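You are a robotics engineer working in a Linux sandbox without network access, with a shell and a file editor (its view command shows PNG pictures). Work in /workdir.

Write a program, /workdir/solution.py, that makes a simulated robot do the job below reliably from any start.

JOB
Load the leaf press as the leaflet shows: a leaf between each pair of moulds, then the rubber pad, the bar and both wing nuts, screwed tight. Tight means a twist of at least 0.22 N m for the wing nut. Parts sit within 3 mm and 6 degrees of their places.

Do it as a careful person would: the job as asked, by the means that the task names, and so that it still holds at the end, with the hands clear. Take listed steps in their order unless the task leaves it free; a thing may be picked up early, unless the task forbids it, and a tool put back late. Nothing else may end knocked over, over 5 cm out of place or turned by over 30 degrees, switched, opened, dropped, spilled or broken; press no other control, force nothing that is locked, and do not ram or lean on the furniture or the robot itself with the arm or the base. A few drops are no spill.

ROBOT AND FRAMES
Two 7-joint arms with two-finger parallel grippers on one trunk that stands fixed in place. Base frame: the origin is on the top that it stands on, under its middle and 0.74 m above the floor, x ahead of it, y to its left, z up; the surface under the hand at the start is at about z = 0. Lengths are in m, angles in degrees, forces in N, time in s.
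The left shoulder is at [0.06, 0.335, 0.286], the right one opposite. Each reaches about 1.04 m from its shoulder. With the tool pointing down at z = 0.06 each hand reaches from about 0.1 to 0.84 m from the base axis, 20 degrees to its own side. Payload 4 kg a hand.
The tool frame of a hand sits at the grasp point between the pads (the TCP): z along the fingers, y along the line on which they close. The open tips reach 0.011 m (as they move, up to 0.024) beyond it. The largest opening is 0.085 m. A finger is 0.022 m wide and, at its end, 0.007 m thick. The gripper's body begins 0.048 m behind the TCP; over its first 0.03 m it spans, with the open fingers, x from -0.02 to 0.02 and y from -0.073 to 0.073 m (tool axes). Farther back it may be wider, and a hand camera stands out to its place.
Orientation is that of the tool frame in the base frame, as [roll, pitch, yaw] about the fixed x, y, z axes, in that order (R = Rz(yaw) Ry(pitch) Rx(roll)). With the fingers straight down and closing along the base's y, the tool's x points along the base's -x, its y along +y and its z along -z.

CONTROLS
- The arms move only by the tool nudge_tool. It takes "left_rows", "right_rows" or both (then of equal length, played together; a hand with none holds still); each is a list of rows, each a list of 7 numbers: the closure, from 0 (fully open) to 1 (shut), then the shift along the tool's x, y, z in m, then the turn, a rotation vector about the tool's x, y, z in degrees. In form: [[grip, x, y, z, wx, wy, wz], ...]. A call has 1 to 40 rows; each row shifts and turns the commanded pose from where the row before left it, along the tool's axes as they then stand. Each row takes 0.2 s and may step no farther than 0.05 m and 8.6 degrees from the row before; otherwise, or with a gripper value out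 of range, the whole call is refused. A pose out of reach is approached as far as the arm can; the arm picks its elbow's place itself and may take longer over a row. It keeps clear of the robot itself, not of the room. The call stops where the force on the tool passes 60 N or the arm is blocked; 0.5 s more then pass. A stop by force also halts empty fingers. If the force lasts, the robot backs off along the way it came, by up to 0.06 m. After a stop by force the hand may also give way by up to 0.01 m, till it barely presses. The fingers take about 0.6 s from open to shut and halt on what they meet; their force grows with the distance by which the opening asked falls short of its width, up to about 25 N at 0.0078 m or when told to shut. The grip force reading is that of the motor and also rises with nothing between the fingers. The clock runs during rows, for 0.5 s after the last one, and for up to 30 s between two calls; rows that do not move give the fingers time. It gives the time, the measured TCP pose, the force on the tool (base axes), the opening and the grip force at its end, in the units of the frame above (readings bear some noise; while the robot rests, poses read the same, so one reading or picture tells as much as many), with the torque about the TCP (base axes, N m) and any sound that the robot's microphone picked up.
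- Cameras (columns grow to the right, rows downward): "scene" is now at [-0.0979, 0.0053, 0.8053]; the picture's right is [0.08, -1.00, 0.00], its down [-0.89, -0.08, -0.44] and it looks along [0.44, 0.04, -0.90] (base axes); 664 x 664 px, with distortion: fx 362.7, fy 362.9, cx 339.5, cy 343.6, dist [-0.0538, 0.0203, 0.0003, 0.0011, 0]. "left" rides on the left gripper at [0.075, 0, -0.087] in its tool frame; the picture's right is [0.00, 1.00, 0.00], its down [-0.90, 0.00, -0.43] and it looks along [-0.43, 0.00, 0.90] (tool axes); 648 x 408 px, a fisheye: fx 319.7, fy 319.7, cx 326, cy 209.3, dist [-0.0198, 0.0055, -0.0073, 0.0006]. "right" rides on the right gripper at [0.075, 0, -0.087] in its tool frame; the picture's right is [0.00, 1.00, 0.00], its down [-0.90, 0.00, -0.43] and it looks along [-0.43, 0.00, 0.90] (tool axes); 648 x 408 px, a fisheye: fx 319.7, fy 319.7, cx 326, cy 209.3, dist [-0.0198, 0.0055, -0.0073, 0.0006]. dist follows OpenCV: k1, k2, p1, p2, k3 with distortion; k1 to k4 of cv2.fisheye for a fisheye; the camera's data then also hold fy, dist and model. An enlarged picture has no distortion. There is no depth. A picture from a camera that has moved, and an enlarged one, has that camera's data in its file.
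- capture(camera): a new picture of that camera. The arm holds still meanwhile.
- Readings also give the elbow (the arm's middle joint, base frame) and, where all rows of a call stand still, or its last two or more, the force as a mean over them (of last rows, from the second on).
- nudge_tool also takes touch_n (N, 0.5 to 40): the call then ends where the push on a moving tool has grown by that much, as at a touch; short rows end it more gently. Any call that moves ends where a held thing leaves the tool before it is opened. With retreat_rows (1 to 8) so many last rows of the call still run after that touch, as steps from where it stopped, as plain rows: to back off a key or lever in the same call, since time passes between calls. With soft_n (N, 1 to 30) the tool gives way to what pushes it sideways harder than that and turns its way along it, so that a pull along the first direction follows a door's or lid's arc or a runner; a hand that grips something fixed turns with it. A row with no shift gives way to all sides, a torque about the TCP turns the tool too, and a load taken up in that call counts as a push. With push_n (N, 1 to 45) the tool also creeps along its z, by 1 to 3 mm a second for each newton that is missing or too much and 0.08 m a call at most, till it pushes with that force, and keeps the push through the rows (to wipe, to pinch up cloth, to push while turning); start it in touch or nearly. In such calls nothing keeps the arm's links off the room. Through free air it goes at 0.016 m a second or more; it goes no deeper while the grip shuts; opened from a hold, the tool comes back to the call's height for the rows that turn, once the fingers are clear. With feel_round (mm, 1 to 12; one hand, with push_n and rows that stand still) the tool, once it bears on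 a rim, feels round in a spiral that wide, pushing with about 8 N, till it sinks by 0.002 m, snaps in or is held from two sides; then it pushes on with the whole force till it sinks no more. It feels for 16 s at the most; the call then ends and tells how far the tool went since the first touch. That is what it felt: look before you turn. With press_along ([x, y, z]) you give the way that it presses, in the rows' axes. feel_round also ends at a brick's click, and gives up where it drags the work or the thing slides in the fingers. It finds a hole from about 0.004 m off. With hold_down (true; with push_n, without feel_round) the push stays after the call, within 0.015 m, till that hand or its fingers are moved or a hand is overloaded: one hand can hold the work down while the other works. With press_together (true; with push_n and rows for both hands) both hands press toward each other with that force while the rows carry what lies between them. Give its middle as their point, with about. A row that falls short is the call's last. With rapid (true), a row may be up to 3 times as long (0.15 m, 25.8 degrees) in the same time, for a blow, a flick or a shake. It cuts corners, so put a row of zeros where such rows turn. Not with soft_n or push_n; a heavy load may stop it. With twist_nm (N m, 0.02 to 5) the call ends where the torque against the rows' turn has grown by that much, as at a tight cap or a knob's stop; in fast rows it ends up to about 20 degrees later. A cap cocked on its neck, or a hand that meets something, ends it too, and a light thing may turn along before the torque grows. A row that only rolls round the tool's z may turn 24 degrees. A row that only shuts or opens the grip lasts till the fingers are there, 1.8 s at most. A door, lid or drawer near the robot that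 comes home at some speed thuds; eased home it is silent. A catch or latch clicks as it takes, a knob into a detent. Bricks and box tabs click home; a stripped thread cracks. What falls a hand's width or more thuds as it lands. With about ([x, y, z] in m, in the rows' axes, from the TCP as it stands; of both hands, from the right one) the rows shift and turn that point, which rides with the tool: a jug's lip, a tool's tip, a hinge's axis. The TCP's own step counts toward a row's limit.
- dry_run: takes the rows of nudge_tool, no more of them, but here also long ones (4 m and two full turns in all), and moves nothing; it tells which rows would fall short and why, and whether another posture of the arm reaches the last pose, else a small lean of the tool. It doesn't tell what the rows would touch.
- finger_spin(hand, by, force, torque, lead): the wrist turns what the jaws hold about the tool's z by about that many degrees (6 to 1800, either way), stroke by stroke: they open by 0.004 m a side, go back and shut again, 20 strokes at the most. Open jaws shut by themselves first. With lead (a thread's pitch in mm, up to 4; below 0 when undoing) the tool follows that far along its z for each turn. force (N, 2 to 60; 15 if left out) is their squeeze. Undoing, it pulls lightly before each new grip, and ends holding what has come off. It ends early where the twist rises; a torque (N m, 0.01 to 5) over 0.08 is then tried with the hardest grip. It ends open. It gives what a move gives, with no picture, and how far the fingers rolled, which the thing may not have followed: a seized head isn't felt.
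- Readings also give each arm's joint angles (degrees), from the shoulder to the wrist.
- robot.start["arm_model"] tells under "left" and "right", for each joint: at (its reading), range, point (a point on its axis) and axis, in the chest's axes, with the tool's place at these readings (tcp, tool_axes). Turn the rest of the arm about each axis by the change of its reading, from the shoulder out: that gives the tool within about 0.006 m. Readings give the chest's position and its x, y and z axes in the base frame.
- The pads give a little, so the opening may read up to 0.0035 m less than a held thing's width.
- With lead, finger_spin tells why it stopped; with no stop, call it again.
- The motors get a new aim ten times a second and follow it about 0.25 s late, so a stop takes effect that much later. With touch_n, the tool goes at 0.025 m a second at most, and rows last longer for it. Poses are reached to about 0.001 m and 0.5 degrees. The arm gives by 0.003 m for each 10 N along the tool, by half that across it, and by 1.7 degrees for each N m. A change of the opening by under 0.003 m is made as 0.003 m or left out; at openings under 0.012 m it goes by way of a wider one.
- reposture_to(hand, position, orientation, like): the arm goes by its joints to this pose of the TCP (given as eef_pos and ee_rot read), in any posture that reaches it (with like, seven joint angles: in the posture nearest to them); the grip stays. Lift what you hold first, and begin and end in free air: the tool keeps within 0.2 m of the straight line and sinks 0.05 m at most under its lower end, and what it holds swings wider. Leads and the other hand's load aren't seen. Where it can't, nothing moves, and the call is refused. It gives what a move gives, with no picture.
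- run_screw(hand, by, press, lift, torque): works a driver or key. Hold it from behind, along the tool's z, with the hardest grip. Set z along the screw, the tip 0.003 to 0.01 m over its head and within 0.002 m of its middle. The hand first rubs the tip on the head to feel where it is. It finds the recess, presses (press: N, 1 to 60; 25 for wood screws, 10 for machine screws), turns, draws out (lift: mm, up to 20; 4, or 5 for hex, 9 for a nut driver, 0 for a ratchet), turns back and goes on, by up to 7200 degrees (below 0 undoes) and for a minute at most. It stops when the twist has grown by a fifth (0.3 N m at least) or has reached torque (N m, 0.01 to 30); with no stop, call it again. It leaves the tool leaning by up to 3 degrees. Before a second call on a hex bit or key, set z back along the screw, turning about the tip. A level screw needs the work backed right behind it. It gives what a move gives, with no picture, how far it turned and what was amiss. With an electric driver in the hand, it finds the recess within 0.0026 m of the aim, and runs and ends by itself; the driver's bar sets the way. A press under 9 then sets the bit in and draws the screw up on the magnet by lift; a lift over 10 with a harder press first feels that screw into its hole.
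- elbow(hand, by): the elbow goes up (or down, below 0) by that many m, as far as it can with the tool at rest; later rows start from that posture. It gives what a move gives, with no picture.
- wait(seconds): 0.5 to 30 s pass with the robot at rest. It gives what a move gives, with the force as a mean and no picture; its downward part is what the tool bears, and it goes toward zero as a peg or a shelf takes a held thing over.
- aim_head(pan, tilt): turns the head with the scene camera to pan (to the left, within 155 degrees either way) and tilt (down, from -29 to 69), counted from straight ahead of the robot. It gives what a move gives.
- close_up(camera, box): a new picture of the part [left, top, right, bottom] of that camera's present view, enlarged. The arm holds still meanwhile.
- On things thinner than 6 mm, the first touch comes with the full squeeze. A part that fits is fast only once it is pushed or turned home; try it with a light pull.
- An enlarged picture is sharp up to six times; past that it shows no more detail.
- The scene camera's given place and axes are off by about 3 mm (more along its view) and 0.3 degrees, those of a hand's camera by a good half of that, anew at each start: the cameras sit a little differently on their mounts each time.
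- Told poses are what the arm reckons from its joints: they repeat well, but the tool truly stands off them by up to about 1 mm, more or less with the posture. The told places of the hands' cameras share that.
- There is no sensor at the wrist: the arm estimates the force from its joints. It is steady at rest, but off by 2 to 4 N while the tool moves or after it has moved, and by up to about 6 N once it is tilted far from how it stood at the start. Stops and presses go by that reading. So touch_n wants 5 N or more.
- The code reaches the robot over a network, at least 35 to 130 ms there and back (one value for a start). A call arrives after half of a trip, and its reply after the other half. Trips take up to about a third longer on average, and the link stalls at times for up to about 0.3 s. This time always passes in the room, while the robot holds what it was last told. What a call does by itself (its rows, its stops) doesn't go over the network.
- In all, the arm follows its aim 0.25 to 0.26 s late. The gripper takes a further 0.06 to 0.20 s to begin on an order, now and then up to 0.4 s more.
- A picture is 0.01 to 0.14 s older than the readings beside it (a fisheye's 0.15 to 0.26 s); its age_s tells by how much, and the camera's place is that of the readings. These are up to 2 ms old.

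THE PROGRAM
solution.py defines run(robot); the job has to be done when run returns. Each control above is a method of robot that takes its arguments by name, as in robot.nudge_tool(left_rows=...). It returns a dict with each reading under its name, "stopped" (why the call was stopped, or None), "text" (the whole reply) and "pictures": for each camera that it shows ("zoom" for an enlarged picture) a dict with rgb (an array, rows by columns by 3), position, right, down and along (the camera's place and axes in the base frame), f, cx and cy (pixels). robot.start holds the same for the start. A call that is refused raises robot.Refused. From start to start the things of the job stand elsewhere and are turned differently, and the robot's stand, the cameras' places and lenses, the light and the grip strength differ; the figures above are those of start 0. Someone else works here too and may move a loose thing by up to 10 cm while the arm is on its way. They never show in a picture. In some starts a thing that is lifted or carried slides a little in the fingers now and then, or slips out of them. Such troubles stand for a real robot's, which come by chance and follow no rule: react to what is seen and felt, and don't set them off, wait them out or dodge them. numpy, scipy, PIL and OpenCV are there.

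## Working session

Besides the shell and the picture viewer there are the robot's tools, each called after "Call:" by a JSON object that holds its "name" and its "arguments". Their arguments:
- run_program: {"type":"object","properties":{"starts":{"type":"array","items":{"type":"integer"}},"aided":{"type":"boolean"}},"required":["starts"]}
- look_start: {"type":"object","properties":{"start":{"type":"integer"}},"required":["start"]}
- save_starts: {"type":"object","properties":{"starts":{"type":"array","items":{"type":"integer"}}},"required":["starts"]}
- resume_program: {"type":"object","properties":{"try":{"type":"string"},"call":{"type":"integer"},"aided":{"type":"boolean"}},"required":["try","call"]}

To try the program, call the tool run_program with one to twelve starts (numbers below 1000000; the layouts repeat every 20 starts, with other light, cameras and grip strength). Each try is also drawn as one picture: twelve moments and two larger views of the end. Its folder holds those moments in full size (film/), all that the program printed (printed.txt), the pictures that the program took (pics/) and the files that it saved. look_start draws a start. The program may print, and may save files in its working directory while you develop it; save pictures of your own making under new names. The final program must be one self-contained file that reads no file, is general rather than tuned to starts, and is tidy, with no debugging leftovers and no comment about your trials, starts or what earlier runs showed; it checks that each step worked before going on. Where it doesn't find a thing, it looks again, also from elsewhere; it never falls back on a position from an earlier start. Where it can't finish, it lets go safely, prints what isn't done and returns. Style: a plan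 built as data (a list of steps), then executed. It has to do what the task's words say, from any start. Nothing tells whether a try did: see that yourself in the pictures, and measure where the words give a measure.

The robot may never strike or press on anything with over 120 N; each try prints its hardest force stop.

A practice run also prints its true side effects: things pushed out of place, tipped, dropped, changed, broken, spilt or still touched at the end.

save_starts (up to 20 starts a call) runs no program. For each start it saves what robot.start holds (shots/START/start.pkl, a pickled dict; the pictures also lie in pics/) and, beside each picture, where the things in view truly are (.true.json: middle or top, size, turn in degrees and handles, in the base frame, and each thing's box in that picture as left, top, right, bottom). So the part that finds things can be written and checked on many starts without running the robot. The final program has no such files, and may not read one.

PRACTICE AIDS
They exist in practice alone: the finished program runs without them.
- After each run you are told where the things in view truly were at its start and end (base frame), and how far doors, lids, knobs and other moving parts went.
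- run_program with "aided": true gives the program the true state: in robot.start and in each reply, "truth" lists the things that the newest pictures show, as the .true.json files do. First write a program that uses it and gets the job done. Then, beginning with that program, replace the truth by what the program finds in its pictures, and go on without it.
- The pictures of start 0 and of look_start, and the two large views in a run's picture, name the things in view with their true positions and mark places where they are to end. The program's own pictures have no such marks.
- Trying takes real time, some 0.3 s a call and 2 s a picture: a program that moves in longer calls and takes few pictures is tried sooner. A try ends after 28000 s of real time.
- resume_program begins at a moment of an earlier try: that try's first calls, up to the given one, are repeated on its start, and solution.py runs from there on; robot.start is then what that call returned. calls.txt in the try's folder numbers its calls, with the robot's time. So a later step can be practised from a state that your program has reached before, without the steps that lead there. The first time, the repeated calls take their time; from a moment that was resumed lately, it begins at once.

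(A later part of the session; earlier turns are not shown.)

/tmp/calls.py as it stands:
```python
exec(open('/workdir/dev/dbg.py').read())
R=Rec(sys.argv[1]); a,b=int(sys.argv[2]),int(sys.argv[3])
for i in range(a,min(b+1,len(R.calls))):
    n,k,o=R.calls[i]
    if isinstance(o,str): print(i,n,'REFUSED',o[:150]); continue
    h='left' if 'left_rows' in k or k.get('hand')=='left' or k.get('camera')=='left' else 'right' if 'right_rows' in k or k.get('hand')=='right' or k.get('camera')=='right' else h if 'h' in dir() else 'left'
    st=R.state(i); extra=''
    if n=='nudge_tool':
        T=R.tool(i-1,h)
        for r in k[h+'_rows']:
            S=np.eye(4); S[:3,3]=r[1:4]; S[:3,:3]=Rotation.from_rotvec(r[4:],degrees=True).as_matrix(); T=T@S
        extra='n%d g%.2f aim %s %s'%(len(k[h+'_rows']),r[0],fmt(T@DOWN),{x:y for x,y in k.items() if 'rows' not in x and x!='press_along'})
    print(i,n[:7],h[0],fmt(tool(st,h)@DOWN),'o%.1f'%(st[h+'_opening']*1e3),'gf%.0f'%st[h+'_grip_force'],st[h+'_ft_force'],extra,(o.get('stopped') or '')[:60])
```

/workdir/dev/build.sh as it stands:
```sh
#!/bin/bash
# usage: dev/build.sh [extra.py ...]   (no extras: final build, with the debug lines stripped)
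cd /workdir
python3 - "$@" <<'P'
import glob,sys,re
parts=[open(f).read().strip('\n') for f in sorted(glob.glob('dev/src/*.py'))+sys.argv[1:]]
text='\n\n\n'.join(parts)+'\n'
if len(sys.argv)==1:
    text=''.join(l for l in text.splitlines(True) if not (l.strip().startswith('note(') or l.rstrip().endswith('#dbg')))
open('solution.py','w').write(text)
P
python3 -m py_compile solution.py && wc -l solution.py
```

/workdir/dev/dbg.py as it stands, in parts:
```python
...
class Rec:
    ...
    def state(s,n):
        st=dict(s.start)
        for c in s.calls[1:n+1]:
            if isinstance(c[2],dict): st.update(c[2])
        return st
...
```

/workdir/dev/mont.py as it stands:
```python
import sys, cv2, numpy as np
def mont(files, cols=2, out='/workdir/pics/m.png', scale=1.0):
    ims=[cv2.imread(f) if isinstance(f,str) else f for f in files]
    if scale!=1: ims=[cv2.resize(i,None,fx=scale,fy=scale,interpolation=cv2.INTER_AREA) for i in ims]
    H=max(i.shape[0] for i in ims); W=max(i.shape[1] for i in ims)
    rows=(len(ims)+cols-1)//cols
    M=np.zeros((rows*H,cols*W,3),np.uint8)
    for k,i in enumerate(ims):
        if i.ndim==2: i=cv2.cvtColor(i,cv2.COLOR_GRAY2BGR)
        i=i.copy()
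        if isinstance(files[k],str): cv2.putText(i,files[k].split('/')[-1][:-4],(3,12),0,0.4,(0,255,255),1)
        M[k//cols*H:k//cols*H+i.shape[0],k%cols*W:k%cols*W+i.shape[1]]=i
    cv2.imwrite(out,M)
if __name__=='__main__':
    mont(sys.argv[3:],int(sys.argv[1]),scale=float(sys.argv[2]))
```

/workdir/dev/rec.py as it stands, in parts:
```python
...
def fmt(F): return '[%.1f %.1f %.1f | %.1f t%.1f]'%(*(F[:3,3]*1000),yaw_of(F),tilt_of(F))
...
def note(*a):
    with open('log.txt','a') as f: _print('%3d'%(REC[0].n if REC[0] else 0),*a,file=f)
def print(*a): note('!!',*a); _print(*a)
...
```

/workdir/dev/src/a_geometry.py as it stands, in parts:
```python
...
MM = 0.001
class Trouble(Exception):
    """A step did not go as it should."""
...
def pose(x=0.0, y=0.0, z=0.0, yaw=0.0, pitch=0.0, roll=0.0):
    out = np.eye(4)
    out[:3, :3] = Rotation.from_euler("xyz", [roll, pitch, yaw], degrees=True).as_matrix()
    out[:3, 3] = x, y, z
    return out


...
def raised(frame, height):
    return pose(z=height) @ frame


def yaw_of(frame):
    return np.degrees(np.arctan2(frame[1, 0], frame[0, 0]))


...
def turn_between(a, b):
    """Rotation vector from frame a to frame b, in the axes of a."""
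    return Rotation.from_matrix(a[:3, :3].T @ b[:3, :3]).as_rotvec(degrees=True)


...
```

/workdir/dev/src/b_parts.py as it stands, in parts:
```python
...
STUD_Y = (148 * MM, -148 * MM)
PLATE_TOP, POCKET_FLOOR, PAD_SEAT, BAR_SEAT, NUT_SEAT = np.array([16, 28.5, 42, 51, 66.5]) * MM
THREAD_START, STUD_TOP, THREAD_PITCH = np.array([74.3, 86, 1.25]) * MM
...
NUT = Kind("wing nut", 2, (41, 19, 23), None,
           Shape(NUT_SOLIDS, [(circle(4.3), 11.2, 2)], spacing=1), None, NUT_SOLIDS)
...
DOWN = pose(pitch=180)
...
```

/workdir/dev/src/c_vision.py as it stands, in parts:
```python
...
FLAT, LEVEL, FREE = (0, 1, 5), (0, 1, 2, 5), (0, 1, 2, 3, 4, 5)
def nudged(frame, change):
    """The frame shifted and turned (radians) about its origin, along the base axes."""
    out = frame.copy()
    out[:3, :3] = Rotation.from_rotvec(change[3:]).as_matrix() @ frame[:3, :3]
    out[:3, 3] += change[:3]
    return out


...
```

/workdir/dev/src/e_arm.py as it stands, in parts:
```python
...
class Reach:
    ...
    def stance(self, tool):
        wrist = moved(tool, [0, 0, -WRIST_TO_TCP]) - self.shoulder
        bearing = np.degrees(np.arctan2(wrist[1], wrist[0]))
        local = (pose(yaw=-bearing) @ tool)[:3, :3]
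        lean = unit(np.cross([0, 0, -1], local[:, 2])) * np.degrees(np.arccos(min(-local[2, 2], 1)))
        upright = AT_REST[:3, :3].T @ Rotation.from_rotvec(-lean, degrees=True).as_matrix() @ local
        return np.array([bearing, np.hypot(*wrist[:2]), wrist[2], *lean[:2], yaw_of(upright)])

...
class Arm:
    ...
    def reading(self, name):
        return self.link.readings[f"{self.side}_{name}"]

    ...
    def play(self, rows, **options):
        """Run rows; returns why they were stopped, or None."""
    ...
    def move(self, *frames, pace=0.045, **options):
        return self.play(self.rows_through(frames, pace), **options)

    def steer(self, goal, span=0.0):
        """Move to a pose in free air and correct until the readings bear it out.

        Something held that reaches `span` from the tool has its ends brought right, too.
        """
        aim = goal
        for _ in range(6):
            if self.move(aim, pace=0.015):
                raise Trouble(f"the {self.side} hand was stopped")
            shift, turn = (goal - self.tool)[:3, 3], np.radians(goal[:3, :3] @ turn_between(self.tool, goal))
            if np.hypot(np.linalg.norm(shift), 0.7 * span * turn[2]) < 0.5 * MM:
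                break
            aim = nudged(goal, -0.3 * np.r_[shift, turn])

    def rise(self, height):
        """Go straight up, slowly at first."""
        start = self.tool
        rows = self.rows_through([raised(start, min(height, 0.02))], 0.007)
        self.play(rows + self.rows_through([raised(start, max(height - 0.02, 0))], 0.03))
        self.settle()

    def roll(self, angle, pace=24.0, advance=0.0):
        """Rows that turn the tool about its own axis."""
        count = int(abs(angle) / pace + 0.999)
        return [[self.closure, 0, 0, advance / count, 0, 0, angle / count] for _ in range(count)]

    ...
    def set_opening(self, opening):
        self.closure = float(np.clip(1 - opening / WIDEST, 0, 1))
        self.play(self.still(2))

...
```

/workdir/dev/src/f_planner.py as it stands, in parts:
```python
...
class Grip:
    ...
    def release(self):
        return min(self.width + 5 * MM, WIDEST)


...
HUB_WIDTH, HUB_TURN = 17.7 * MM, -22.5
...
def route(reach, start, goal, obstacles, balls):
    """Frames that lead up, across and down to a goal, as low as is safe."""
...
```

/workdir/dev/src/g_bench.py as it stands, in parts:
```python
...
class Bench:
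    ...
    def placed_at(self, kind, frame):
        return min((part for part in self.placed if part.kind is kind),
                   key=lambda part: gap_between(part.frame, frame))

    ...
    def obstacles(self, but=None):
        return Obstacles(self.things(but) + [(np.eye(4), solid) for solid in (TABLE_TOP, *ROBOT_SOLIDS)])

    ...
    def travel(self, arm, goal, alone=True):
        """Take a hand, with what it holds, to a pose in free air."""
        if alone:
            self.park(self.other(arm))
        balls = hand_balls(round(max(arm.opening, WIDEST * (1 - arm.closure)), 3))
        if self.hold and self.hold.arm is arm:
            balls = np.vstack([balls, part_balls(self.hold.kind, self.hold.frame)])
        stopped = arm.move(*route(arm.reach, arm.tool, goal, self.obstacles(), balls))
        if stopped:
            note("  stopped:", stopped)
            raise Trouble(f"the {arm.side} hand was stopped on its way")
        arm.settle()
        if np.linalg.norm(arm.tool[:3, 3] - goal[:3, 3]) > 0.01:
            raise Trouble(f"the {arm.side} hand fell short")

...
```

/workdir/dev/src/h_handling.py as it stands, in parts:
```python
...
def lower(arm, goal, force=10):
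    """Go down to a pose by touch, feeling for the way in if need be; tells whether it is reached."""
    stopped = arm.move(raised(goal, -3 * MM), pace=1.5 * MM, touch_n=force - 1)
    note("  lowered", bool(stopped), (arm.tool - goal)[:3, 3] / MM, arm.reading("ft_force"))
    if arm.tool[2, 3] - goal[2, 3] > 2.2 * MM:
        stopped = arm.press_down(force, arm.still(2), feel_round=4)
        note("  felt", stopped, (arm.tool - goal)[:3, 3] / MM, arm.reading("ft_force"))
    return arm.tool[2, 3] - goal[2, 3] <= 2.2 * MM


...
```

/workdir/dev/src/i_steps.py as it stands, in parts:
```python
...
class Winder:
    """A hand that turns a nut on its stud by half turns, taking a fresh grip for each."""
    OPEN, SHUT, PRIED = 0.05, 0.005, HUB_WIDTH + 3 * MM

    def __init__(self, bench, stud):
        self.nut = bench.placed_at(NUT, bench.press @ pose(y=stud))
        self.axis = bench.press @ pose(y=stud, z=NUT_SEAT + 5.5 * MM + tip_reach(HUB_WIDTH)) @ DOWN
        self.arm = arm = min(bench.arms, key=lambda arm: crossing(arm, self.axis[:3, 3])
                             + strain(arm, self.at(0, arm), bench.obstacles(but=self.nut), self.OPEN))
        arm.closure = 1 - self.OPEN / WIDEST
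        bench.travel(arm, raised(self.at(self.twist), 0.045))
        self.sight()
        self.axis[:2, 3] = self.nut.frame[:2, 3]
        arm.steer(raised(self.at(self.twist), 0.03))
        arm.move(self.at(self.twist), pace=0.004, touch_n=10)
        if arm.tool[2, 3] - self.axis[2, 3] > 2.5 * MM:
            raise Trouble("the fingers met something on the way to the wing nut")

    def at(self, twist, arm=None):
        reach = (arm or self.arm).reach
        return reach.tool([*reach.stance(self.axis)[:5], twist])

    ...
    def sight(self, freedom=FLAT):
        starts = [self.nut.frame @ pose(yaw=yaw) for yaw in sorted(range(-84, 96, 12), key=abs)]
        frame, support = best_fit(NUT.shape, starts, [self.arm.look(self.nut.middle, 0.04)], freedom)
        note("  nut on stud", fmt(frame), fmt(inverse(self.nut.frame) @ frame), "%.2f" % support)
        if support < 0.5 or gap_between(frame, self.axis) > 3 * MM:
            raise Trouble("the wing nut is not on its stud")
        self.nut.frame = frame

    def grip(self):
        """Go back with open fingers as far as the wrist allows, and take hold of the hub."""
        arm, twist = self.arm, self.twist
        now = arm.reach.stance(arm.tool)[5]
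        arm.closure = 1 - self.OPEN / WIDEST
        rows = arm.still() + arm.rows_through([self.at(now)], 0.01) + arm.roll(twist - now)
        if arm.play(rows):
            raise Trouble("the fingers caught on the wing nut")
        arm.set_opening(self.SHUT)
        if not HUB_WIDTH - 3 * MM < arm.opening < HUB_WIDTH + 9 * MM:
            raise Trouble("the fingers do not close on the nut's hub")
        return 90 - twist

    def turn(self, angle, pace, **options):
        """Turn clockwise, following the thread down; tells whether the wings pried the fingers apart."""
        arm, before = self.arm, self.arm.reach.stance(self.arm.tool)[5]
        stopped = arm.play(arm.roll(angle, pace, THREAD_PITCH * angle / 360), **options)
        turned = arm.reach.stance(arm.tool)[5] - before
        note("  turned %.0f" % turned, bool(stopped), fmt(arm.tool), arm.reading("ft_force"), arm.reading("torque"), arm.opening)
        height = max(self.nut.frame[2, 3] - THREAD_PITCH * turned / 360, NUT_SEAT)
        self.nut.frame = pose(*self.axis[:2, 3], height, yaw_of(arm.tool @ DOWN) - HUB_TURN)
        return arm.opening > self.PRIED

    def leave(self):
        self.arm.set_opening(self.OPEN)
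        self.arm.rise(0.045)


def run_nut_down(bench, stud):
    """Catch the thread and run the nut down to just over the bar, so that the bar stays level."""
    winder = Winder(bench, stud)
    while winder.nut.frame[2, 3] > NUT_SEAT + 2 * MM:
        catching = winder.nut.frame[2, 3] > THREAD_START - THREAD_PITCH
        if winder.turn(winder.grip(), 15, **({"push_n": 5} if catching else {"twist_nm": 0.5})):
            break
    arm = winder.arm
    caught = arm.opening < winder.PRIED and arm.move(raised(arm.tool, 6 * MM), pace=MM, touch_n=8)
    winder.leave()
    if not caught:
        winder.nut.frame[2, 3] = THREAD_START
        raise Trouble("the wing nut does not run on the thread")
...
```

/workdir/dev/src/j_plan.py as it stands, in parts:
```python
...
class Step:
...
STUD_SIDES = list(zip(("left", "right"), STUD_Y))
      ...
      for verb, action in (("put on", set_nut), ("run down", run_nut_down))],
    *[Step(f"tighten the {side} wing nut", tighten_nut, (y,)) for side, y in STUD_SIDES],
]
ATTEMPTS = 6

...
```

```bash
cd /workdir; sed -i "s/st\[h+'_ft_force'\],extra/st[h+'_ft_force'],'tz%.2f'%st[h+'_torque'][2],extra/" /tmp/calls.py; python3 /tmp/calls.py 016_start10 350 378 | cut -c1-110; python3 - <<'E'
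exec(open('/workdir/dev/dbg.py').read())
R=Rec('016_start10')
for i in (373,376): print(R.calls[i][2]['text'][:600])
E
```

```text
350 nudge_t r [338.8 -124.1 97.4 | -52.7 t0.0] o49.9 gf0 [-1.1, -0.5, 0.4] tz0.19 n2 g0.41 aim [338.6 -124.1 9
351 nudge_t r [338.4 -124.4 97.3 | -52.7 t0.1] o17.7 gf22 [-2.6, -0.9, 0.5] tz0.08 n2 g0.94 aim [338.8 -124.1 
352 nudge_t r [338.0 -124.5 97.2 | -82.3 t0.4] o17.7 gf22 [-3.2, -2.7, 1.1] tz0.23 n4 g0.94 aim [338.4 -124.4 
353 nudge_t r [337.7 -124.5 97.0 | -112.5 t0.4] o17.7 gf22 [-3.2, -2.7, 0.4] tz0.17 n4 g0.94 aim [338.0 -124.5
354 nudge_t r [337.7 -124.2 96.8 | -142.6 t0.4] o17.7 gf21 [-3.0, -2.2, 1.3] tz0.32 n4 g0.94 aim [337.7 -124.5
355 nudge_t r [337.6 -123.9 96.7 | -172.6 t0.3] o17.7 gf22 [-4.2, -0.8, 1.2] tz0.22 n4 g0.94 aim [337.7 -124.2
356 nudge_t r [337.7 -123.7 96.6 | 157.1 t0.4] o18.0 gf22 [-3.5, -1.3, 1.6] tz0.29 n4 g0.94 aim [337.6 -123.9 
357 nudge_t r [337.8 -123.4 96.5 | 126.9 t0.2] o18.0 gf21 [-3.4, -1.7, 0.6] tz0.26 n4 g0.94 aim [337.7 -123.7 
358 nudge_t r [339.8 -124.5 98.0 | -53.3 t0.3] o49.9 gf0 [-1.6, 0.5, 1.3] tz0.14 n10 g0.41 aim [338.6 -124.1 9
359 nudge_t r [339.0 -125.2 96.9 | -53.1 t0.2] o18.0 gf22 [-3.1, -1.4, 1.4] tz0.16 n2 g0.94 aim [339.8 -124.5 
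360 nudge_t r [338.2 -125.2 96.9 | -83.3 t0.2] o18.0 gf22 [-1.5, -3.0, 1.4] tz0.30 n4 g0.94 aim [339.0 -125.2 
361 nudge_t r [337.4 -125.2 96.8 | -113.1 t0.4] o18.0 gf22 [-5.6, -2.0, 1.5] tz0.34 n4 g0.94 aim [338.2 -125.2
362 nudge_t r [337.0 -124.6 96.8 | -142.9 t0.1] o18.0 gf22 [-6.9, 0.0, 0.2] tz0.29 n4 g0.94 aim [337.4 -125.2 
363 nudge_t r [337.0 -124.1 96.4 | -172.9 t0.4] o18.0 gf22 [-6.3, 1.2, 1.3] tz0.30 n4 g0.94 aim [337.0 -124.6 
364 nudge_t r [337.4 -123.6 96.3 | 157.0 t0.5] o18.3 gf22 [-7.3, 1.2, 1.0] tz0.29 n4 g0.94 aim [337.0 -124.1 9
365 nudge_t r [337.6 -123.4 96.3 | 126.9 t0.0] o18.3 gf22 [-5.0, 0.6, 0.0] tz0.38 n4 g0.94 aim [337.4 -123.6 9
366 nudge_t r [341.1 -124.8 97.4 | -53.9 t0.1] o49.6 gf0 [-0.9, -0.8, 0.4] tz0.12 n10 g0.41 aim [338.6 -124.1 
367 nudge_t r [339.6 -126.1 97.1 | -53.6 t0.2] o18.0 gf23 [-2.7, -1.2, 0.5] tz0.31 n2 g0.94 aim [341.1 -124.8 
368 nudge_t r [338.7 -126.6 97.3 | -83.4 t0.2] o18.0 gf22 [-6.6, -2.5, -0.1] tz0.35 n4 g0.94 aim [339.6 -126.1
369 nudge_t r [337.1 -126.2 97.0 | -113.2 t0.4] o18.0 gf22 [-7.8, -2.3, 0.1] tz0.37 n4 g0.94 aim [338.7 -126.6
370 nudge_t r [336.1 -125.2 96.8 | -143.4 t0.5] o18.0 gf22 [-9.6, 0.2, 1.3] tz0.35 n4 g0.94 aim [337.1 -126.2 
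371 nudge_t r [337.1 -124.3 96.7 | -173.2 t0.6] o18.9 gf22 [-8.4, 1.9, 0.7] tz0.47 n4 g0.94 aim [336.1 -125.2 
372 nudge_t r [337.3 -123.9 96.7 | 157.0 t0.5] o18.9 gf22 [-6.1, 3.2, 0.3] tz0.46 n4 g0.94 aim [337.1 -124.3 9
373 nudge_t r [337.6 -123.8 96.6 | 145.7 t0.1] o19.5 gf21 [0.8, -0.8, 0.1] tz0.75 n4 g0.94 aim [337.3 -123.9 9
374 nudge_t r [338.5 -124.5 97.0 | -35.7 t0.4] o50.5 gf0 [-0.8, -1.1, 0.6] tz0.12 n10 g0.41 aim [338.6 -124.1 
375 nudge_t r [338.5 -124.1 97.0 | -34.7 t0.4] o19.5 gf22 [-0.3, 0.5, 0.6] tz0.72 n2 g0.94 aim [338.5 -124.5 9
376 nudge_t r [338.1 -124.0 96.9 | -36.3 t0.2] o20.8 gf22 [-2.0, -0.7, 1.6] tz0.67 n4 g0.94 aim [338.5 -124.1 
377 nudge_t r [339.4 -124.0 97.1 | -37.5 t0.2] o49.6 gf0 [-1.0, -0.6, 0.7] tz0.06 n2 g0.41 aim [338.1 -124.0 9
378 nudge_t r [338.8 -124.5 142.9 | -37.5 t0.3] o49.6 gf0 [-0.8, 0.3, -0.6] tz0.13 n4 g0.41 aim [339.4 -124.0 
time_s: 1356.9
left_eef_pos: [0.4797, 0.3294, 0.3363]
left_ee_rot: [-179.8, 0.2, -0.2]
left_ft_force: [0.6, 0.6, -0.6]
left_torque: [0.12, 0.29, 0.02]
left_opening: 0.0853
left_grip_force: 0.0
left_joint angles: [0.0, 15.2, 0.1, 83.3, 0.1, 81.8, 0.2]
left_elbow: [0.17, 0.3351, 0.6919]
right_eef_pos: [0.3376, -0.1238, 0.0966]
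right_ee_rot: [-179.9, 0.0, -34.3]
right_ft_force: [0.8, -0.8, 0.1]
right_torque: [0.18, -0.25, 0.75]
right_opening: 0.0195
right_grip_force: 21.3
right_joint angles: [0.5, 34.5, -50.1, 121.3, 40.1, 42.3, -111.3]
right_elbow: [0.2941, -0.335, 0.6349]
right joints allow a t
time_s: 1363.7
left_eef_pos: [0.4796, 0.3294, 0.3363]
left_ee_rot: [-179.8, 0.2, -0.2]
left_ft_force: [0.6, 0.5, -0.8]
left_torque: [0.12, 0.3, 0.02]
left_opening: 0.0853
left_grip_force: 0.1
left_joint angles: [0.0, 15.2, 0.1, 83.3, 0.1, 81.8, 0.2]
left_elbow: [0.17, 0.3351, 0.6919]
right_eef_pos: [0.3381, -0.124, 0.0969]
right_ee_rot: [179.9, -0.2, 143.7]
right_ft_force: [-2.0, -0.7, 1.6]
right_torque: [0.13, -0.38, 0.67]
right_opening: 0.0208
right_grip_force: 21.8
right_joint angles: [-11.8, 66.6, -91.3, 120.7, 68.9, 79.1, 36.5]
right_elbow: [0.4328, -0.42, 0.459]
right joints allow a turn
```

View /workdir/runs/016_start10/film.png

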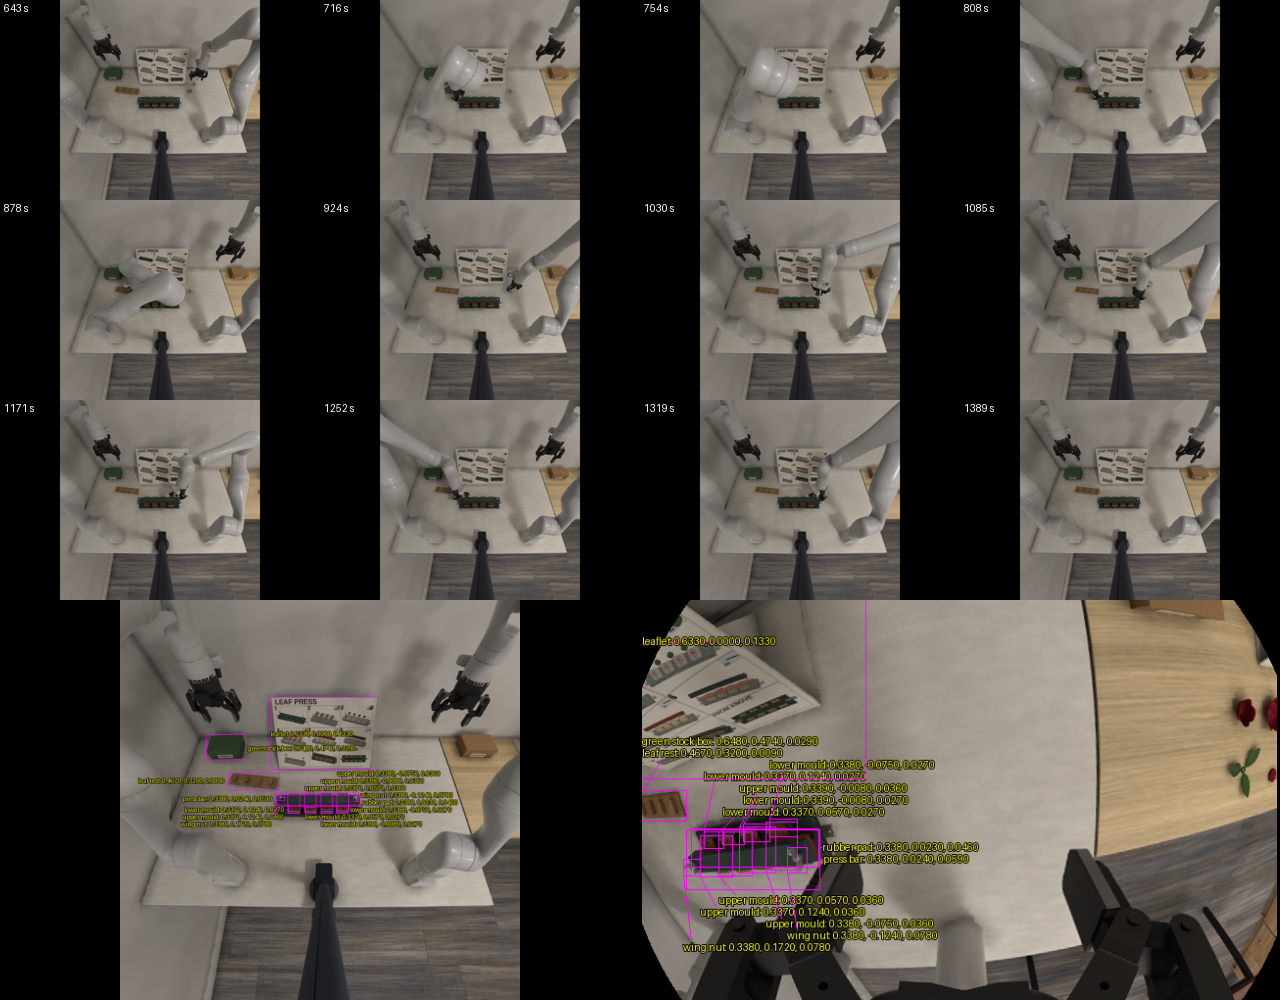

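```bash
cd /workdir; python3 - <<'E'
exec(open('/workdir/dev/dbg.py').read())
R=Rec('016_start10')
for h,rng in (('left',list(range(34,50))+list(range(305,335,2))),('right',list(range(207,227))+[347,350,357,358,365,366,373,374])):
  for i in rng:
    st=R.state(i); print(i,h[0],st[h+'_joint angles'],st[h+'_elbow'],'%.0f'%st['time_s'])
print(R.calls[373][2]['text'][590:1200])
E
```

```text
34 l [20.0, 16.7, -11.4, 123.0, 5.0, 40.9, -12.5] [0.174, 0.294, 0.689] 702
35 l [20.7, 18.3, -11.0, 124.8, 6.1, 37.1, -13.4] [0.1849, 0.289, 0.686] 703
36 l [21.3, 22.7, -10.2, 126.6, 7.4, 31.5, -14.0] [0.2121, 0.2771, 0.6749] 706
37 l [21.8, 22.4, -9.8, 126.9, 7.7, 31.0, -14.8] [0.2101, 0.276, 0.6751] 707
38 l [21.8, 22.4, -9.9, 126.9, 7.6, 30.9, -14.8] [0.2101, 0.276, 0.6751] 708
39 l [0.7, 27.3, -37.5, 126.1, 28.7, 34.9, 60.4] [0.2489, 0.334, 0.662] 712
40 l [80.3, 41.7, 76.1, 129.1, -53.6, 53.2, -30.7] [0.1178, 0.0511, 0.5959] 716
41 l [80.3, 41.7, 75.9, 129.2, -53.7, 53.0, -30.6] [0.1178, 0.0511, 0.5959] 717
42 l [44.6, 22.7, 19.3, 128.1, -14.3, 30.8, 105.0] [0.1809, 0.2191, 0.6729] 722
43 l [81.9, 46.9, 81.7, 128.7, -56.5, 59.2, -26.8] [0.1139, 0.023, 0.5689] 726
44 l [81.7, 46.7, 81.7, 128.8, -56.7, 59.0, -26.4] [0.1149, 0.024, 0.57] 728
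45 l [49.9, 23.5, 26.2, 128.1, -19.6, 32.1, 110.8] [0.1739, 0.204, 0.671] 733
46 l [82.5, 51.9, 87.1, 128.9, -59.5, 65.0, -22.1] [0.1151, -0.0009, 0.5409] 737
47 l [82.3, 51.8, 87.0, 128.8, -59.6, 65.0, -21.9] [0.1161, -0.0, 0.5411] 739
48 l [25.6, 22.6, -5.3, 127.2, 3.5, 30.2, 86.2] [0.2079, 0.2651, 0.6751] 742
49 l [80.1, 43.3, 77.9, 128.7, -53.8, 55.0, -29.1] [0.121, 0.0429, 0.5879] 746
305 l [28.0, 16.1, -1.5, 123.4, 0.5, 40.7, -90.5] [0.1651, 0.2799, 0.69] 1237
307 l [28.6, 22.0, -1.0, 127.1, 0.8, 30.8, -91.2] [0.2011, 0.2591, 0.6761] 1241
309 l [28.3, 22.2, -1.3, 126.7, 0.4, 31.3, -90.8] [0.2019, 0.2601, 0.676] 1244
311 l [16.4, 23.4, -16.9, 126.4, 12.7, 32.1, -43.8] [0.2199, 0.289, 0.6728] 1246
313 l [2.8, 26.7, -34.9, 126.1, 27.0, 34.7, 2.0] [0.246, 0.3271, 0.664] 1249
315 l [-7.4, 32.1, -50.6, 125.5, 40.2, 40.3, 47.8] [0.2769, 0.3659, 0.645] 1252
317 l [81.1, 43.8, 78.8, 128.6, -54.9, 56.7, -28.9] [0.116, 0.039, 0.585] 1258
319 l [75.3, 34.2, 64.4, 128.4, -45.0, 45.6, 19.4] [0.13, 0.099, 0.6299] 1261
321 l [65.4, 27.6, 48.5, 128.4, -34.4, 37.9, 67.7] [0.15, 0.1521, 0.6571] 1264
323 l [52.7, 23.8, 30.5, 127.8, -21.7, 33.3, 113.5] [0.1699, 0.197, 0.67] 1266
325 l [83.7, 54.6, 90.5, 128.6, -60.8, 69.6, -20.5] [0.1099, -0.0129, 0.5249] 1272
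327 l [81.8, 44.5, 80.0, 128.7, -54.5, 57.8, 31.8] [0.1132, 0.035, 0.581] 1275
329 l [76.4, 34.9, 66.5, 128.8, -45.9, 46.1, 81.4] [0.1268, 0.0931, 0.6271] 1278
331 l [66.2, 27.8, 49.4, 128.3, -34.6, 38.0, 128.2] [0.148, 0.1498, 0.6559] 1281
333 l [83.9, 58.2, 93.9, 128.8, -62.5, 74.3, -17.7] [0.1101, -0.0279, 0.5021] 1287
207 r [-13.7, 47.3, -81.6, 117.8, 53.2, 65.7, 64.7] [0.354, -0.4131, 0.576] 1034
208 r [-12.3, 49.4, -80.0, 118.3, 55.3, 65.3, 63.6] [0.3659, -0.408, 0.564] 1035
209 r [-12.9, 49.4, -80.4, 118.5, 55.4, 64.9, 63.7] [0.3649, -0.4109, 0.5638] 1036
210 r [-10.5, 51.4, -75.9, 120.9, 60.3, 61.0, 60.2] [0.3779, -0.3991, 0.553] 1038
211 r [-10.5, 51.3, -75.9, 121.1, 60.3, 60.9, 60.0] [0.3768, -0.3991, 0.554] 1039
212 r [-10.0, 51.3, -75.7, 120.8, 60.1, 61.3, 59.9] [0.3781, -0.3958, 0.554] 1041
213 r [23.7, 25.9, -16.8, 121.8, 13.2, 34.1, -103.6] [0.229, -0.262, 0.6652] 1047
214 r [-11.3, 54.6, -79.1, 120.8, 62.3, 64.3, 26.7] [0.3909, -0.407, 0.535] 1051
215 r [-11.3, 54.5, -79.0, 120.9, 62.3, 64.3, 26.6] [0.3901, -0.4069, 0.5349] 1052
216 r [14.1, 28.2, -29.8, 121.7, 23.6, 35.6, -113.9] [0.2521, -0.2879, 0.6578] 1058
217 r [-11.9, 63.4, -88.0, 120.9, 67.7, 75.2, 21.4] [0.4231, -0.4179, 0.4799] 1062
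218 r [-11.7, 63.3, -87.8, 120.8, 67.6, 75.2, 21.2] [0.4229, -0.4172, 0.48] 1063
219 r [24.8, 25.8, -15.0, 122.1, 11.2, 33.4, -101.4] [0.2271, -0.2589, 0.6648] 1066
220 r [-11.7, 60.1, -84.9, 120.7, 66.0, 71.7, 22.9] [0.412, -0.414, 0.5009] 1071
221 r [-11.8, 60.0, -85.0, 120.8, 65.9, 71.7, 23.0] [0.4109, -0.4151, 0.5019] 1072
222 r [28.5, 25.2, -10.4, 122.0, 7.3, 33.4, -97.0] [0.219, -0.25, 0.667] 1076
223 r [-10.3, 50.4, -74.7, 121.0, 60.1, 60.4, 29.9] [0.373, -0.3971, 0.559] 1080
224 r [-10.4, 50.3, -74.7, 120.8, 59.7, 60.6, 30.1] [0.3731, -0.398, 0.5589] 1082
225 r [20.0, 26.7, -22.1, 121.9, 17.3, 34.4, -107.5] [0.237, -0.272, 0.6631] 1085
226 r [-12.6, 59.8, -84.9, 120.7, 66.0, 71.6, 23.5] [0.4091, -0.4191, 0.503] 1089
347 r [12.1, 21.9, -31.3, 118.2, 16.2, 44.0, 73.0] [0.212, -0.3041, 0.678] 1314
350 r [15.4, 27.5, -27.7, 121.5, 21.5, 35.7, 69.1] [0.246, -0.285, 0.6608] 1319
357 r [52.7, 25.1, 21.7, 122.9, -16.3, 34.7, -72.6] [0.174, -0.1899, 0.6659] 1329
358 r [-10.3, 49.4, -73.9, 120.8, 58.5, 58.9, 31.0] [0.3689, -0.3961, 0.5639] 1333
365 r [16.3, 27.4, -26.9, 121.6, 21.1, 35.5, -111.0] [0.2449, -0.282, 0.661] 1343
366 r [-12.2, 59.5, -84.5, 120.5, 65.3, 70.6, 23.6] [0.4088, -0.4169, 0.5049] 1347
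373 r [0.5, 34.5, -50.1, 121.3, 40.1, 42.3, -111.3] [0.2941, -0.335, 0.6349] 1357
374 r [-12.1, 67.3, -92.0, 120.8, 69.3, 79.9, 36.9] [0.4349, -0.4218, 0.454] 1361
 allow a turn about the tool's z of: [170.0, -330.0]
chest position: [-0.0001, -0.0003, 0.2858]
chest axes: [[1.0, 0.0, 0.0], [0.0, 1.0, 0.0], [0.0, 0.0, 1.0]]
head pan, tilt: [0.0, 62.1]
stopped in row 4 (right hand): the torque grew by the amount asked; the commanded pose is now the measured one
```

```bash
cd /workdir; python3 - <<'E'
p='dev/src/e_arm.py'; s=open(p).read()
old=s[s.index('        aim = goal\n        for _ in range(6):'):s.index('    def rise(')]
new='''        for gain in (1.0, 0.7, 0.7, 0.7, 0.7, 0.7):
            shift, turn = (goal - self.tool)[:3, 3], np.radians(goal[:3, :3] @ turn_between(self.tool, goal))
            if np.linalg.norm([*shift, *(0.02 * turn), 0.7 * span * turn[2]]) < 0.55 * MM:
                break
            if self.move(nudged(self.tool, gain * np.r_[shift, turn]), pace=0.015):
                raise Trouble(f"the {self.side} hand was stopped")

'''
s=s.replace(old,new)
s=s.replace('def roll(self, angle, pace=24.0, advance=0.0):','def roll(self, angle, pace=12.0, advance=0.0):')
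open(p,'w').write(s)

p='dev/src/i_steps.py'; s=open(p).read()
old=s[s.index('    def grip(self):'):]
new='''    def grip(self):
        """Go back with open fingers and take hold of the hub; returns how far the wrist can turn."""
        arm, twist = self.arm, self.twist
        arm.set_opening(self.OPEN)
        if arm.play(arm.roll(twist - arm.reach.stance(arm.tool)[5])):
            raise Trouble("the fingers caught on the wing nut")
        arm.steer(self.at(twist))
        self.idle_torques.append(arm.reading("torque")[2])
        arm.set_opening(self.SHUT)
        if not HUB_WIDTH - 3 * MM < arm.opening < HUB_WIDTH + 9 * MM:
            raise Trouble("the fingers do not close on the nut's hub")
        return 90 - twist

    def turn(self, angle, pace=12, **options):
        """Turn clockwise, following the thread down; tells whether the nut resists hard."""
        arm, before = self.arm, self.arm.reach.stance(self.arm.tool)[5]
        stopped = arm.play(arm.roll(angle, pace, THREAD_PITCH * angle / 360), **options)  #dbg
        arm.play(arm.roll(angle, pace, THREAD_PITCH * angle / 360), **options)  #final
        turned = arm.reach.stance(arm.tool)[5] - before
        torque = arm.reading("torque")[2] - np.median(self.idle_torques)
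        note("  turned %.0f" % turned, bool(stopped), fmt(arm.tool), arm.reading("ft_force"), "%.2f" % torque, arm.opening)
        height = max(self.nut.frame[2, 3] - THREAD_PITCH * turned / 360, NUT_SEAT)
        self.nut.frame = pose(*self.axis[:2, 3], height, yaw_of(arm.tool @ DOWN) - HUB_TURN)
        return torque > self.TIGHT or arm.opening > self.PRIED

    def leave(self):
        self.arm.set_opening(self.OPEN)
        self.arm.rise(0.045)


def run_nut_down(bench, stud):
    """Catch the thread and run the nut down to just over the bar, so that the bar stays level."""
    winder = Winder(bench, stud)
    while winder.nut.frame[2, 3] > NUT_SEAT + 2 * MM:
        catching = winder.nut.frame[2, 3] > THREAD_START - THREAD_PITCH
        if winder.turn(winder.grip(), **({"push_n": 5} if catching else {"twist_nm": winder.TIGHT})):
            break
    caught = winder.arm.move(raised(winder.arm.tool, 6 * MM), pace=MM, touch_n=8)
    winder.leave()
    if not caught:
        winder.nut.frame[2, 3] = THREAD_START
        raise Trouble("the wing nut does not run on the thread")


def tighten_nut(bench, stud):
    """Turn until the nut resists, and goes on resisting from a fresh grip."""
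    winder, resisted = Winder(bench, stud), False
    for _ in range(18):
        angle = winder.grip()
        count = int(angle / 30 + 0.9)
        stop = next((k for k in range(count) if winder.turn(angle / count, 8, twist_nm=winder.TIGHT)), None)
        if resisted and stop == 0:
            break
        resisted = stop is not None
    else:
        raise Trouble("the wing nut does not come tight")
    winder.leave()
    winder.sight(LEVEL)
    if winder.nut.frame[2, 3] > NUT_SEAT + 3.5 * MM:
        raise Trouble("the wing nut has stuck above the bar")
'''
s=s.replace(old,new.replace("        stopped = arm.play(arm.roll(angle, pace, THREAD_PITCH * angle / 360), **options)  #dbg\n","").replace("  #final","").replace("bool(stopped), fmt(arm.tool)","bool(arm.link.readings['stopped']), fmt(arm.tool)"))
s=s.replace('''    OPEN, SHUT, PRIED = 0.05, 0.005, HUB_WIDTH + 3 * MM
''','''    OPEN, SHUT = 0.05, 0.005
    TIGHT = 0.45  # N m: twice the twist asked for, as the reading is noisy
    PRIED = HUB_WIDTH + 3 * MM  # about that twist also forces the shut fingers this far apart
''')
s=s.replace('''        self.nut = bench.placed_at(NUT, bench.press @ pose(y=stud))
''','''        self.nut, self.idle_torques = bench.placed_at(NUT, bench.press @ pose(y=stud)), []
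''')
s=s.replace('''    stopped = arm.move(raised(goal, -3''','''    arm.move(raised(goal, -3''')
open(p,'w').write(s)
p='dev/src/h_handling.py'; s=open(p).read()
s=s.replace('stopped = arm.move(raised(goal, -3','arm.move(raised(goal, -3').replace('stopped = arm.press_down','arm.press_down')
s=s.replace('"  lowered", bool(stopped)','"  lowered", bool(arm.link.readings["stopped"])').replace('"  felt", stopped','"  felt", arm.link.readings["stopped"]')
open(p,'w').write(s)
p='dev/src/g_bench.py'; s=open(p).read()
s=s.replace('''        stopped = arm.move(*route(arm.reach, arm.tool, goal, self.obstacles(), balls))
        if stopped:
            note("  stopped:", stopped)
''','''        if arm.move(*route(arm.reach, arm.tool, goal, self.obstacles(), balls)):
            note("  stopped:", self.link.readings["stopped"])
''')
open(p,'w').write(s)
p='dev/src/j_plan.py'; s=open(p).read()
s=s.replace('''tighten_nut, (y,)) for side, y in STUD_SIDES],
''','''tighten_nut, (y,)) for side, y in STUD_SIDES],
    Step("make sure that the left wing nut is still tight", tighten_nut, STUD_Y[:1]),
''')
open(p,'w').write(s)
E
cp /tmp/calls.py dev/calls.py; dev/build.sh dev/rec.py
```

```text
1653 solution.py
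```

Call:
{"name": "run_program", "arguments": {"starts": [21,25,37]}}

```text
start 21: the program ran to its end; ended at 1427 s after 930 calls; force stops 0; side effects: none; picture: runs/017_start21/film.png
truly, at the start (base frame, m): lower mould middle [0.274, 0.178, 0.011], turned -80.0 degrees; leaf blank middle [0.468, 0.285, 0.019], turned -85.0 degrees; upper mould middle [0.179, -0.3, 0.006], turned -100.0 degrees; lower mould middle [0.252, 0.315, 0.011], turned 19.0 degrees; leaf blank middle [0.472, 0.23, 0.019], turned -85.0 degrees; upper mould middle [0.216, -0.423, 0.006], turned 79.0 degrees; lower mould middle [0.38, 0.164, 0.011], turned -93.0 degrees; leaf blank middle [0.477, 0.174, 0.019], turned -85.0 degrees; upper mould middle [0.321, -0.309, 0.006], turned -85.0 degrees; lower mould middle [0.374, 0.244, 0.011], turned -93.0 degrees; leaf blank middle [0.481, 0.118, 0.019], turned -85.0 degrees; upper mould middle [0.39, -0.417, 0.006], turned -104.0 degrees; rubber pad middle [0.212, -0.052, 0.005], turned -85.0 degrees; press bar middle [0.452, -0.11, 0.008], turned -97.0 degrees; wing nut middle [0.421, -0.341, 0.012], turned -37.0 degrees; wing nut middle [0.551, -0.357, 0.012], turned 36.0 degrees
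truly, at the end (base frame, m): lower mould middle [0.338, -0.175, 0.027], turned -90.0 degrees; upper mould middle [0.338, -0.109, 0.036], turned -90.0 degrees; lower mould middle [0.338, -0.109, 0.027], turned 90.0 degrees; upper mould middle [0.339, -0.043, 0.036], turned 90.0 degrees; lower mould middle [0.338, -0.043, 0.027], turned 90.0 degrees; upper mould middle [0.338, -0.176, 0.036], turned -89.0 degrees; lower mould middle [0.338, 0.023, 0.027], turned 91.0 degrees; upper mould middle [0.338, 0.024, 0.036], turned -89.0 degrees; rubber pad middle [0.338, -0.077, 0.046], turned -90.0 degrees; press bar middle [0.337, -0.076, 0.059], turned -90.0 degrees; wing nut middle [0.338, -0.224, 0.078], turned 90.0 degrees; wing nut middle [0.338, 0.072, 0.078], turned 44.0 degrees; green stock box middle [0.648, 0.374, 0.029], turned -88.0 degrees; leaf rest middle [0.474, 0.202, 0.009], turned -85.0 degrees; leaflet middle [0.633, -0.094, 0.133], turned -89.0 degrees
put on upper mould 1: the upper mould is not held as it should be
put on upper mould 1: the upper mould is no longer where it was
put on upper mould 3: the right hand was stopped on its way
put on the right wing nut: the right hand was stopped on its way
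The press is loaded and both wing nuts are tight.

start 25: the program ran to its end; ended at 1347 s after 885 calls; force stops 0; side effects: none; picture: runs/017_start25/film.png
truly, at the start (base frame, m): lower mould middle [0.171, 0.259, 0.011], turned 120.0 degrees; leaf blank middle [0.451, 0.408, 0.019], turned -87.0 degrees; upper mould middle [0.18, -0.222, 0.006], turned -60.0 degrees; lower mould middle [0.247, 0.358, 0.011], turned -68.0 degrees; leaf blank middle [0.454, 0.352, 0.019], turned -87.0 degrees; upper mould middle [0.185, -0.316, 0.006], turned -114.0 degrees; lower mould middle [0.357, 0.254, 0.011], turned -117.0 degrees; leaf blank middle [0.456, 0.296, 0.019], turned -87.0 degrees; upper mould middle [0.316, -0.206, 0.006], turned -93.0 degrees; lower mould middle [0.357, 0.37, 0.011], turned -87.0 degrees; leaf blank middle [0.459, 0.24, 0.019], turned -87.0 degrees; upper mould middle [0.382, -0.308, 0.006], turned -75.0 degrees; rubber pad middle [0.187, 0.001, 0.005], turned -92.0 degrees; press bar middle [0.454, -0.012, 0.008], turned -102.0 degrees; wing nut middle [0.397, -0.222, 0.012], turned -36.0 degrees; wing nut middle [0.531, -0.362, 0.01], turned 104.0 degrees
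truly, at the end (base frame, m): lower mould middle [0.338, -0.008, 0.027], turned -90.0 degrees; upper mould middle [0.338, 0.058, 0.036], turned -90.0 degrees; lower mould middle [0.338, 0.057, 0.027], turned -90.0 degrees; upper mould middle [0.337, -0.009, 0.036], turned 90.0 degrees; lower mould middle [0.338, -0.075, 0.027], turned 90.0 degrees; upper mould middle [0.339, -0.075, 0.036], turned 89.0 degrees; lower mould middle [0.338, 0.124, 0.027], turned -90.0 degrees; upper mould middle [0.337, 0.124, 0.036], turned 91.0 degrees; rubber pad middle [0.338, 0.024, 0.046], turned 90.0 degrees; press bar middle [0.337, 0.025, 0.059], turned -90.0 degrees; wing nut middle [0.338, 0.172, 0.078], turned 51.0 degrees; wing nut middle [0.338, -0.124, 0.078], turned -180.0 degrees; leaf rest middle [0.455, 0.324, 0.009], turned -87.0 degrees; green stock box middle [0.648, 0.474, 0.029], turned -88.0 degrees; leaflet middle [0.635, -0.073, 0.133], turned -91.0 degrees
seat lower mould 1: the lower mould is no longer where it was
The press is loaded and both wing nuts are tight.

start 37: the program ran to its end; ended at 653 s after 427 calls; force stops 0; side effects: none; picture: runs/017_start37/film.png
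truly, at the start (base frame, m): lower mould middle [0.196, 0.284, 0.011], turned -82.0 degrees; leaf blank middle [0.444, 0.373, 0.019], turned -91.0 degrees; upper mould middle [0.172, -0.216, 0.006], turned -156.0 degrees; lower mould middle [0.225, 0.354, 0.011], turned -90.0 degrees; leaf blank middle [0.444, 0.317, 0.019], turned -91.0 degrees; upper mould middle [0.19, -0.347, 0.006], turned -116.0 degrees; lower mould middle [0.343, 0.249, 0.011], turned -104.0 degrees; leaf blank middle [0.443, 0.261, 0.019], turned -91.0 degrees; upper mould middle [0.351, -0.236, 0.006], turned -90.0 degrees; lower mould middle [0.328, 0.397, 0.011], turned -86.0 degrees; leaf blank middle [0.442, 0.205, 0.019], turned -91.0 degrees; upper mould middle [0.335, -0.317, 0.006], turned -64.0 degrees; rubber pad middle [0.152, 0.051, 0.005], turned -106.0 degrees; press bar middle [0.395, -0.02, 0.008], turned -84.0 degrees; wing nut middle [0.471, -0.197, 0.01], turned 177.0 degrees; wing nut middle [0.561, -0.204, 0.01], turned 134.0 degrees
truly, at the end (base frame, m): lower mould middle [0.288, -0.009, 0.027], turned -90.0 degrees; upper mould middle [0.288, 0.058, 0.036], turned 89.0 degrees; lower mould middle [0.288, 0.057, 0.027], turned -91.0 degrees; upper mould middle [0.288, -0.009, 0.036], turned -90.0 degrees; lower mould middle [0.287, 0.123, 0.027], turned 90.0 degrees; upper mould middle [0.287, 0.123, 0.036], turned 91.0 degrees; lower mould middle [0.287, -0.075, 0.027], turned -90.0 degrees; upper mould middle [0.288, -0.075, 0.036], turned 89.0 degrees; rubber pad middle [0.287, 0.025, 0.047], turned -90.0 degrees; press bar middle [0.395, -0.02, 0.008], turned -84.0 degrees; wing nut middle [0.471, -0.197, 0.01], turned 177.0 degrees; wing nut middle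 [0.561, -0.204, 0.01], turned 134.0 degrees; leaf rest middle [0.443, 0.289, 0.009], turned -91.0 degrees; green stock box middle [0.598, 0.474, 0.029], turned -88.0 degrees; leaflet middle [0.596, 0.06, 0.133], turned -92.0 degrees
put on the rubber pad: the rubber pad does not sit in its place
put on the rubber pad: no rubber pad lies where it can be gripped
put on the rubber pad: no rubber pad lies where it can be gripped
put on the rubber pad: no rubber pad lies where it can be gripped
put on the rubber pad: no rubber pad lies where it can be gripped
put on the rubber pad: no rubber pad lies where it can be gripped
Not done: put on the rubber pad; put on the bar; put on the left wing nut; run down the left wing nut; put on the right wing nut; run down the right wing nut; tighten the left wing nut; tighten the right wing nut; make sure that the left wing nut is still tight
```

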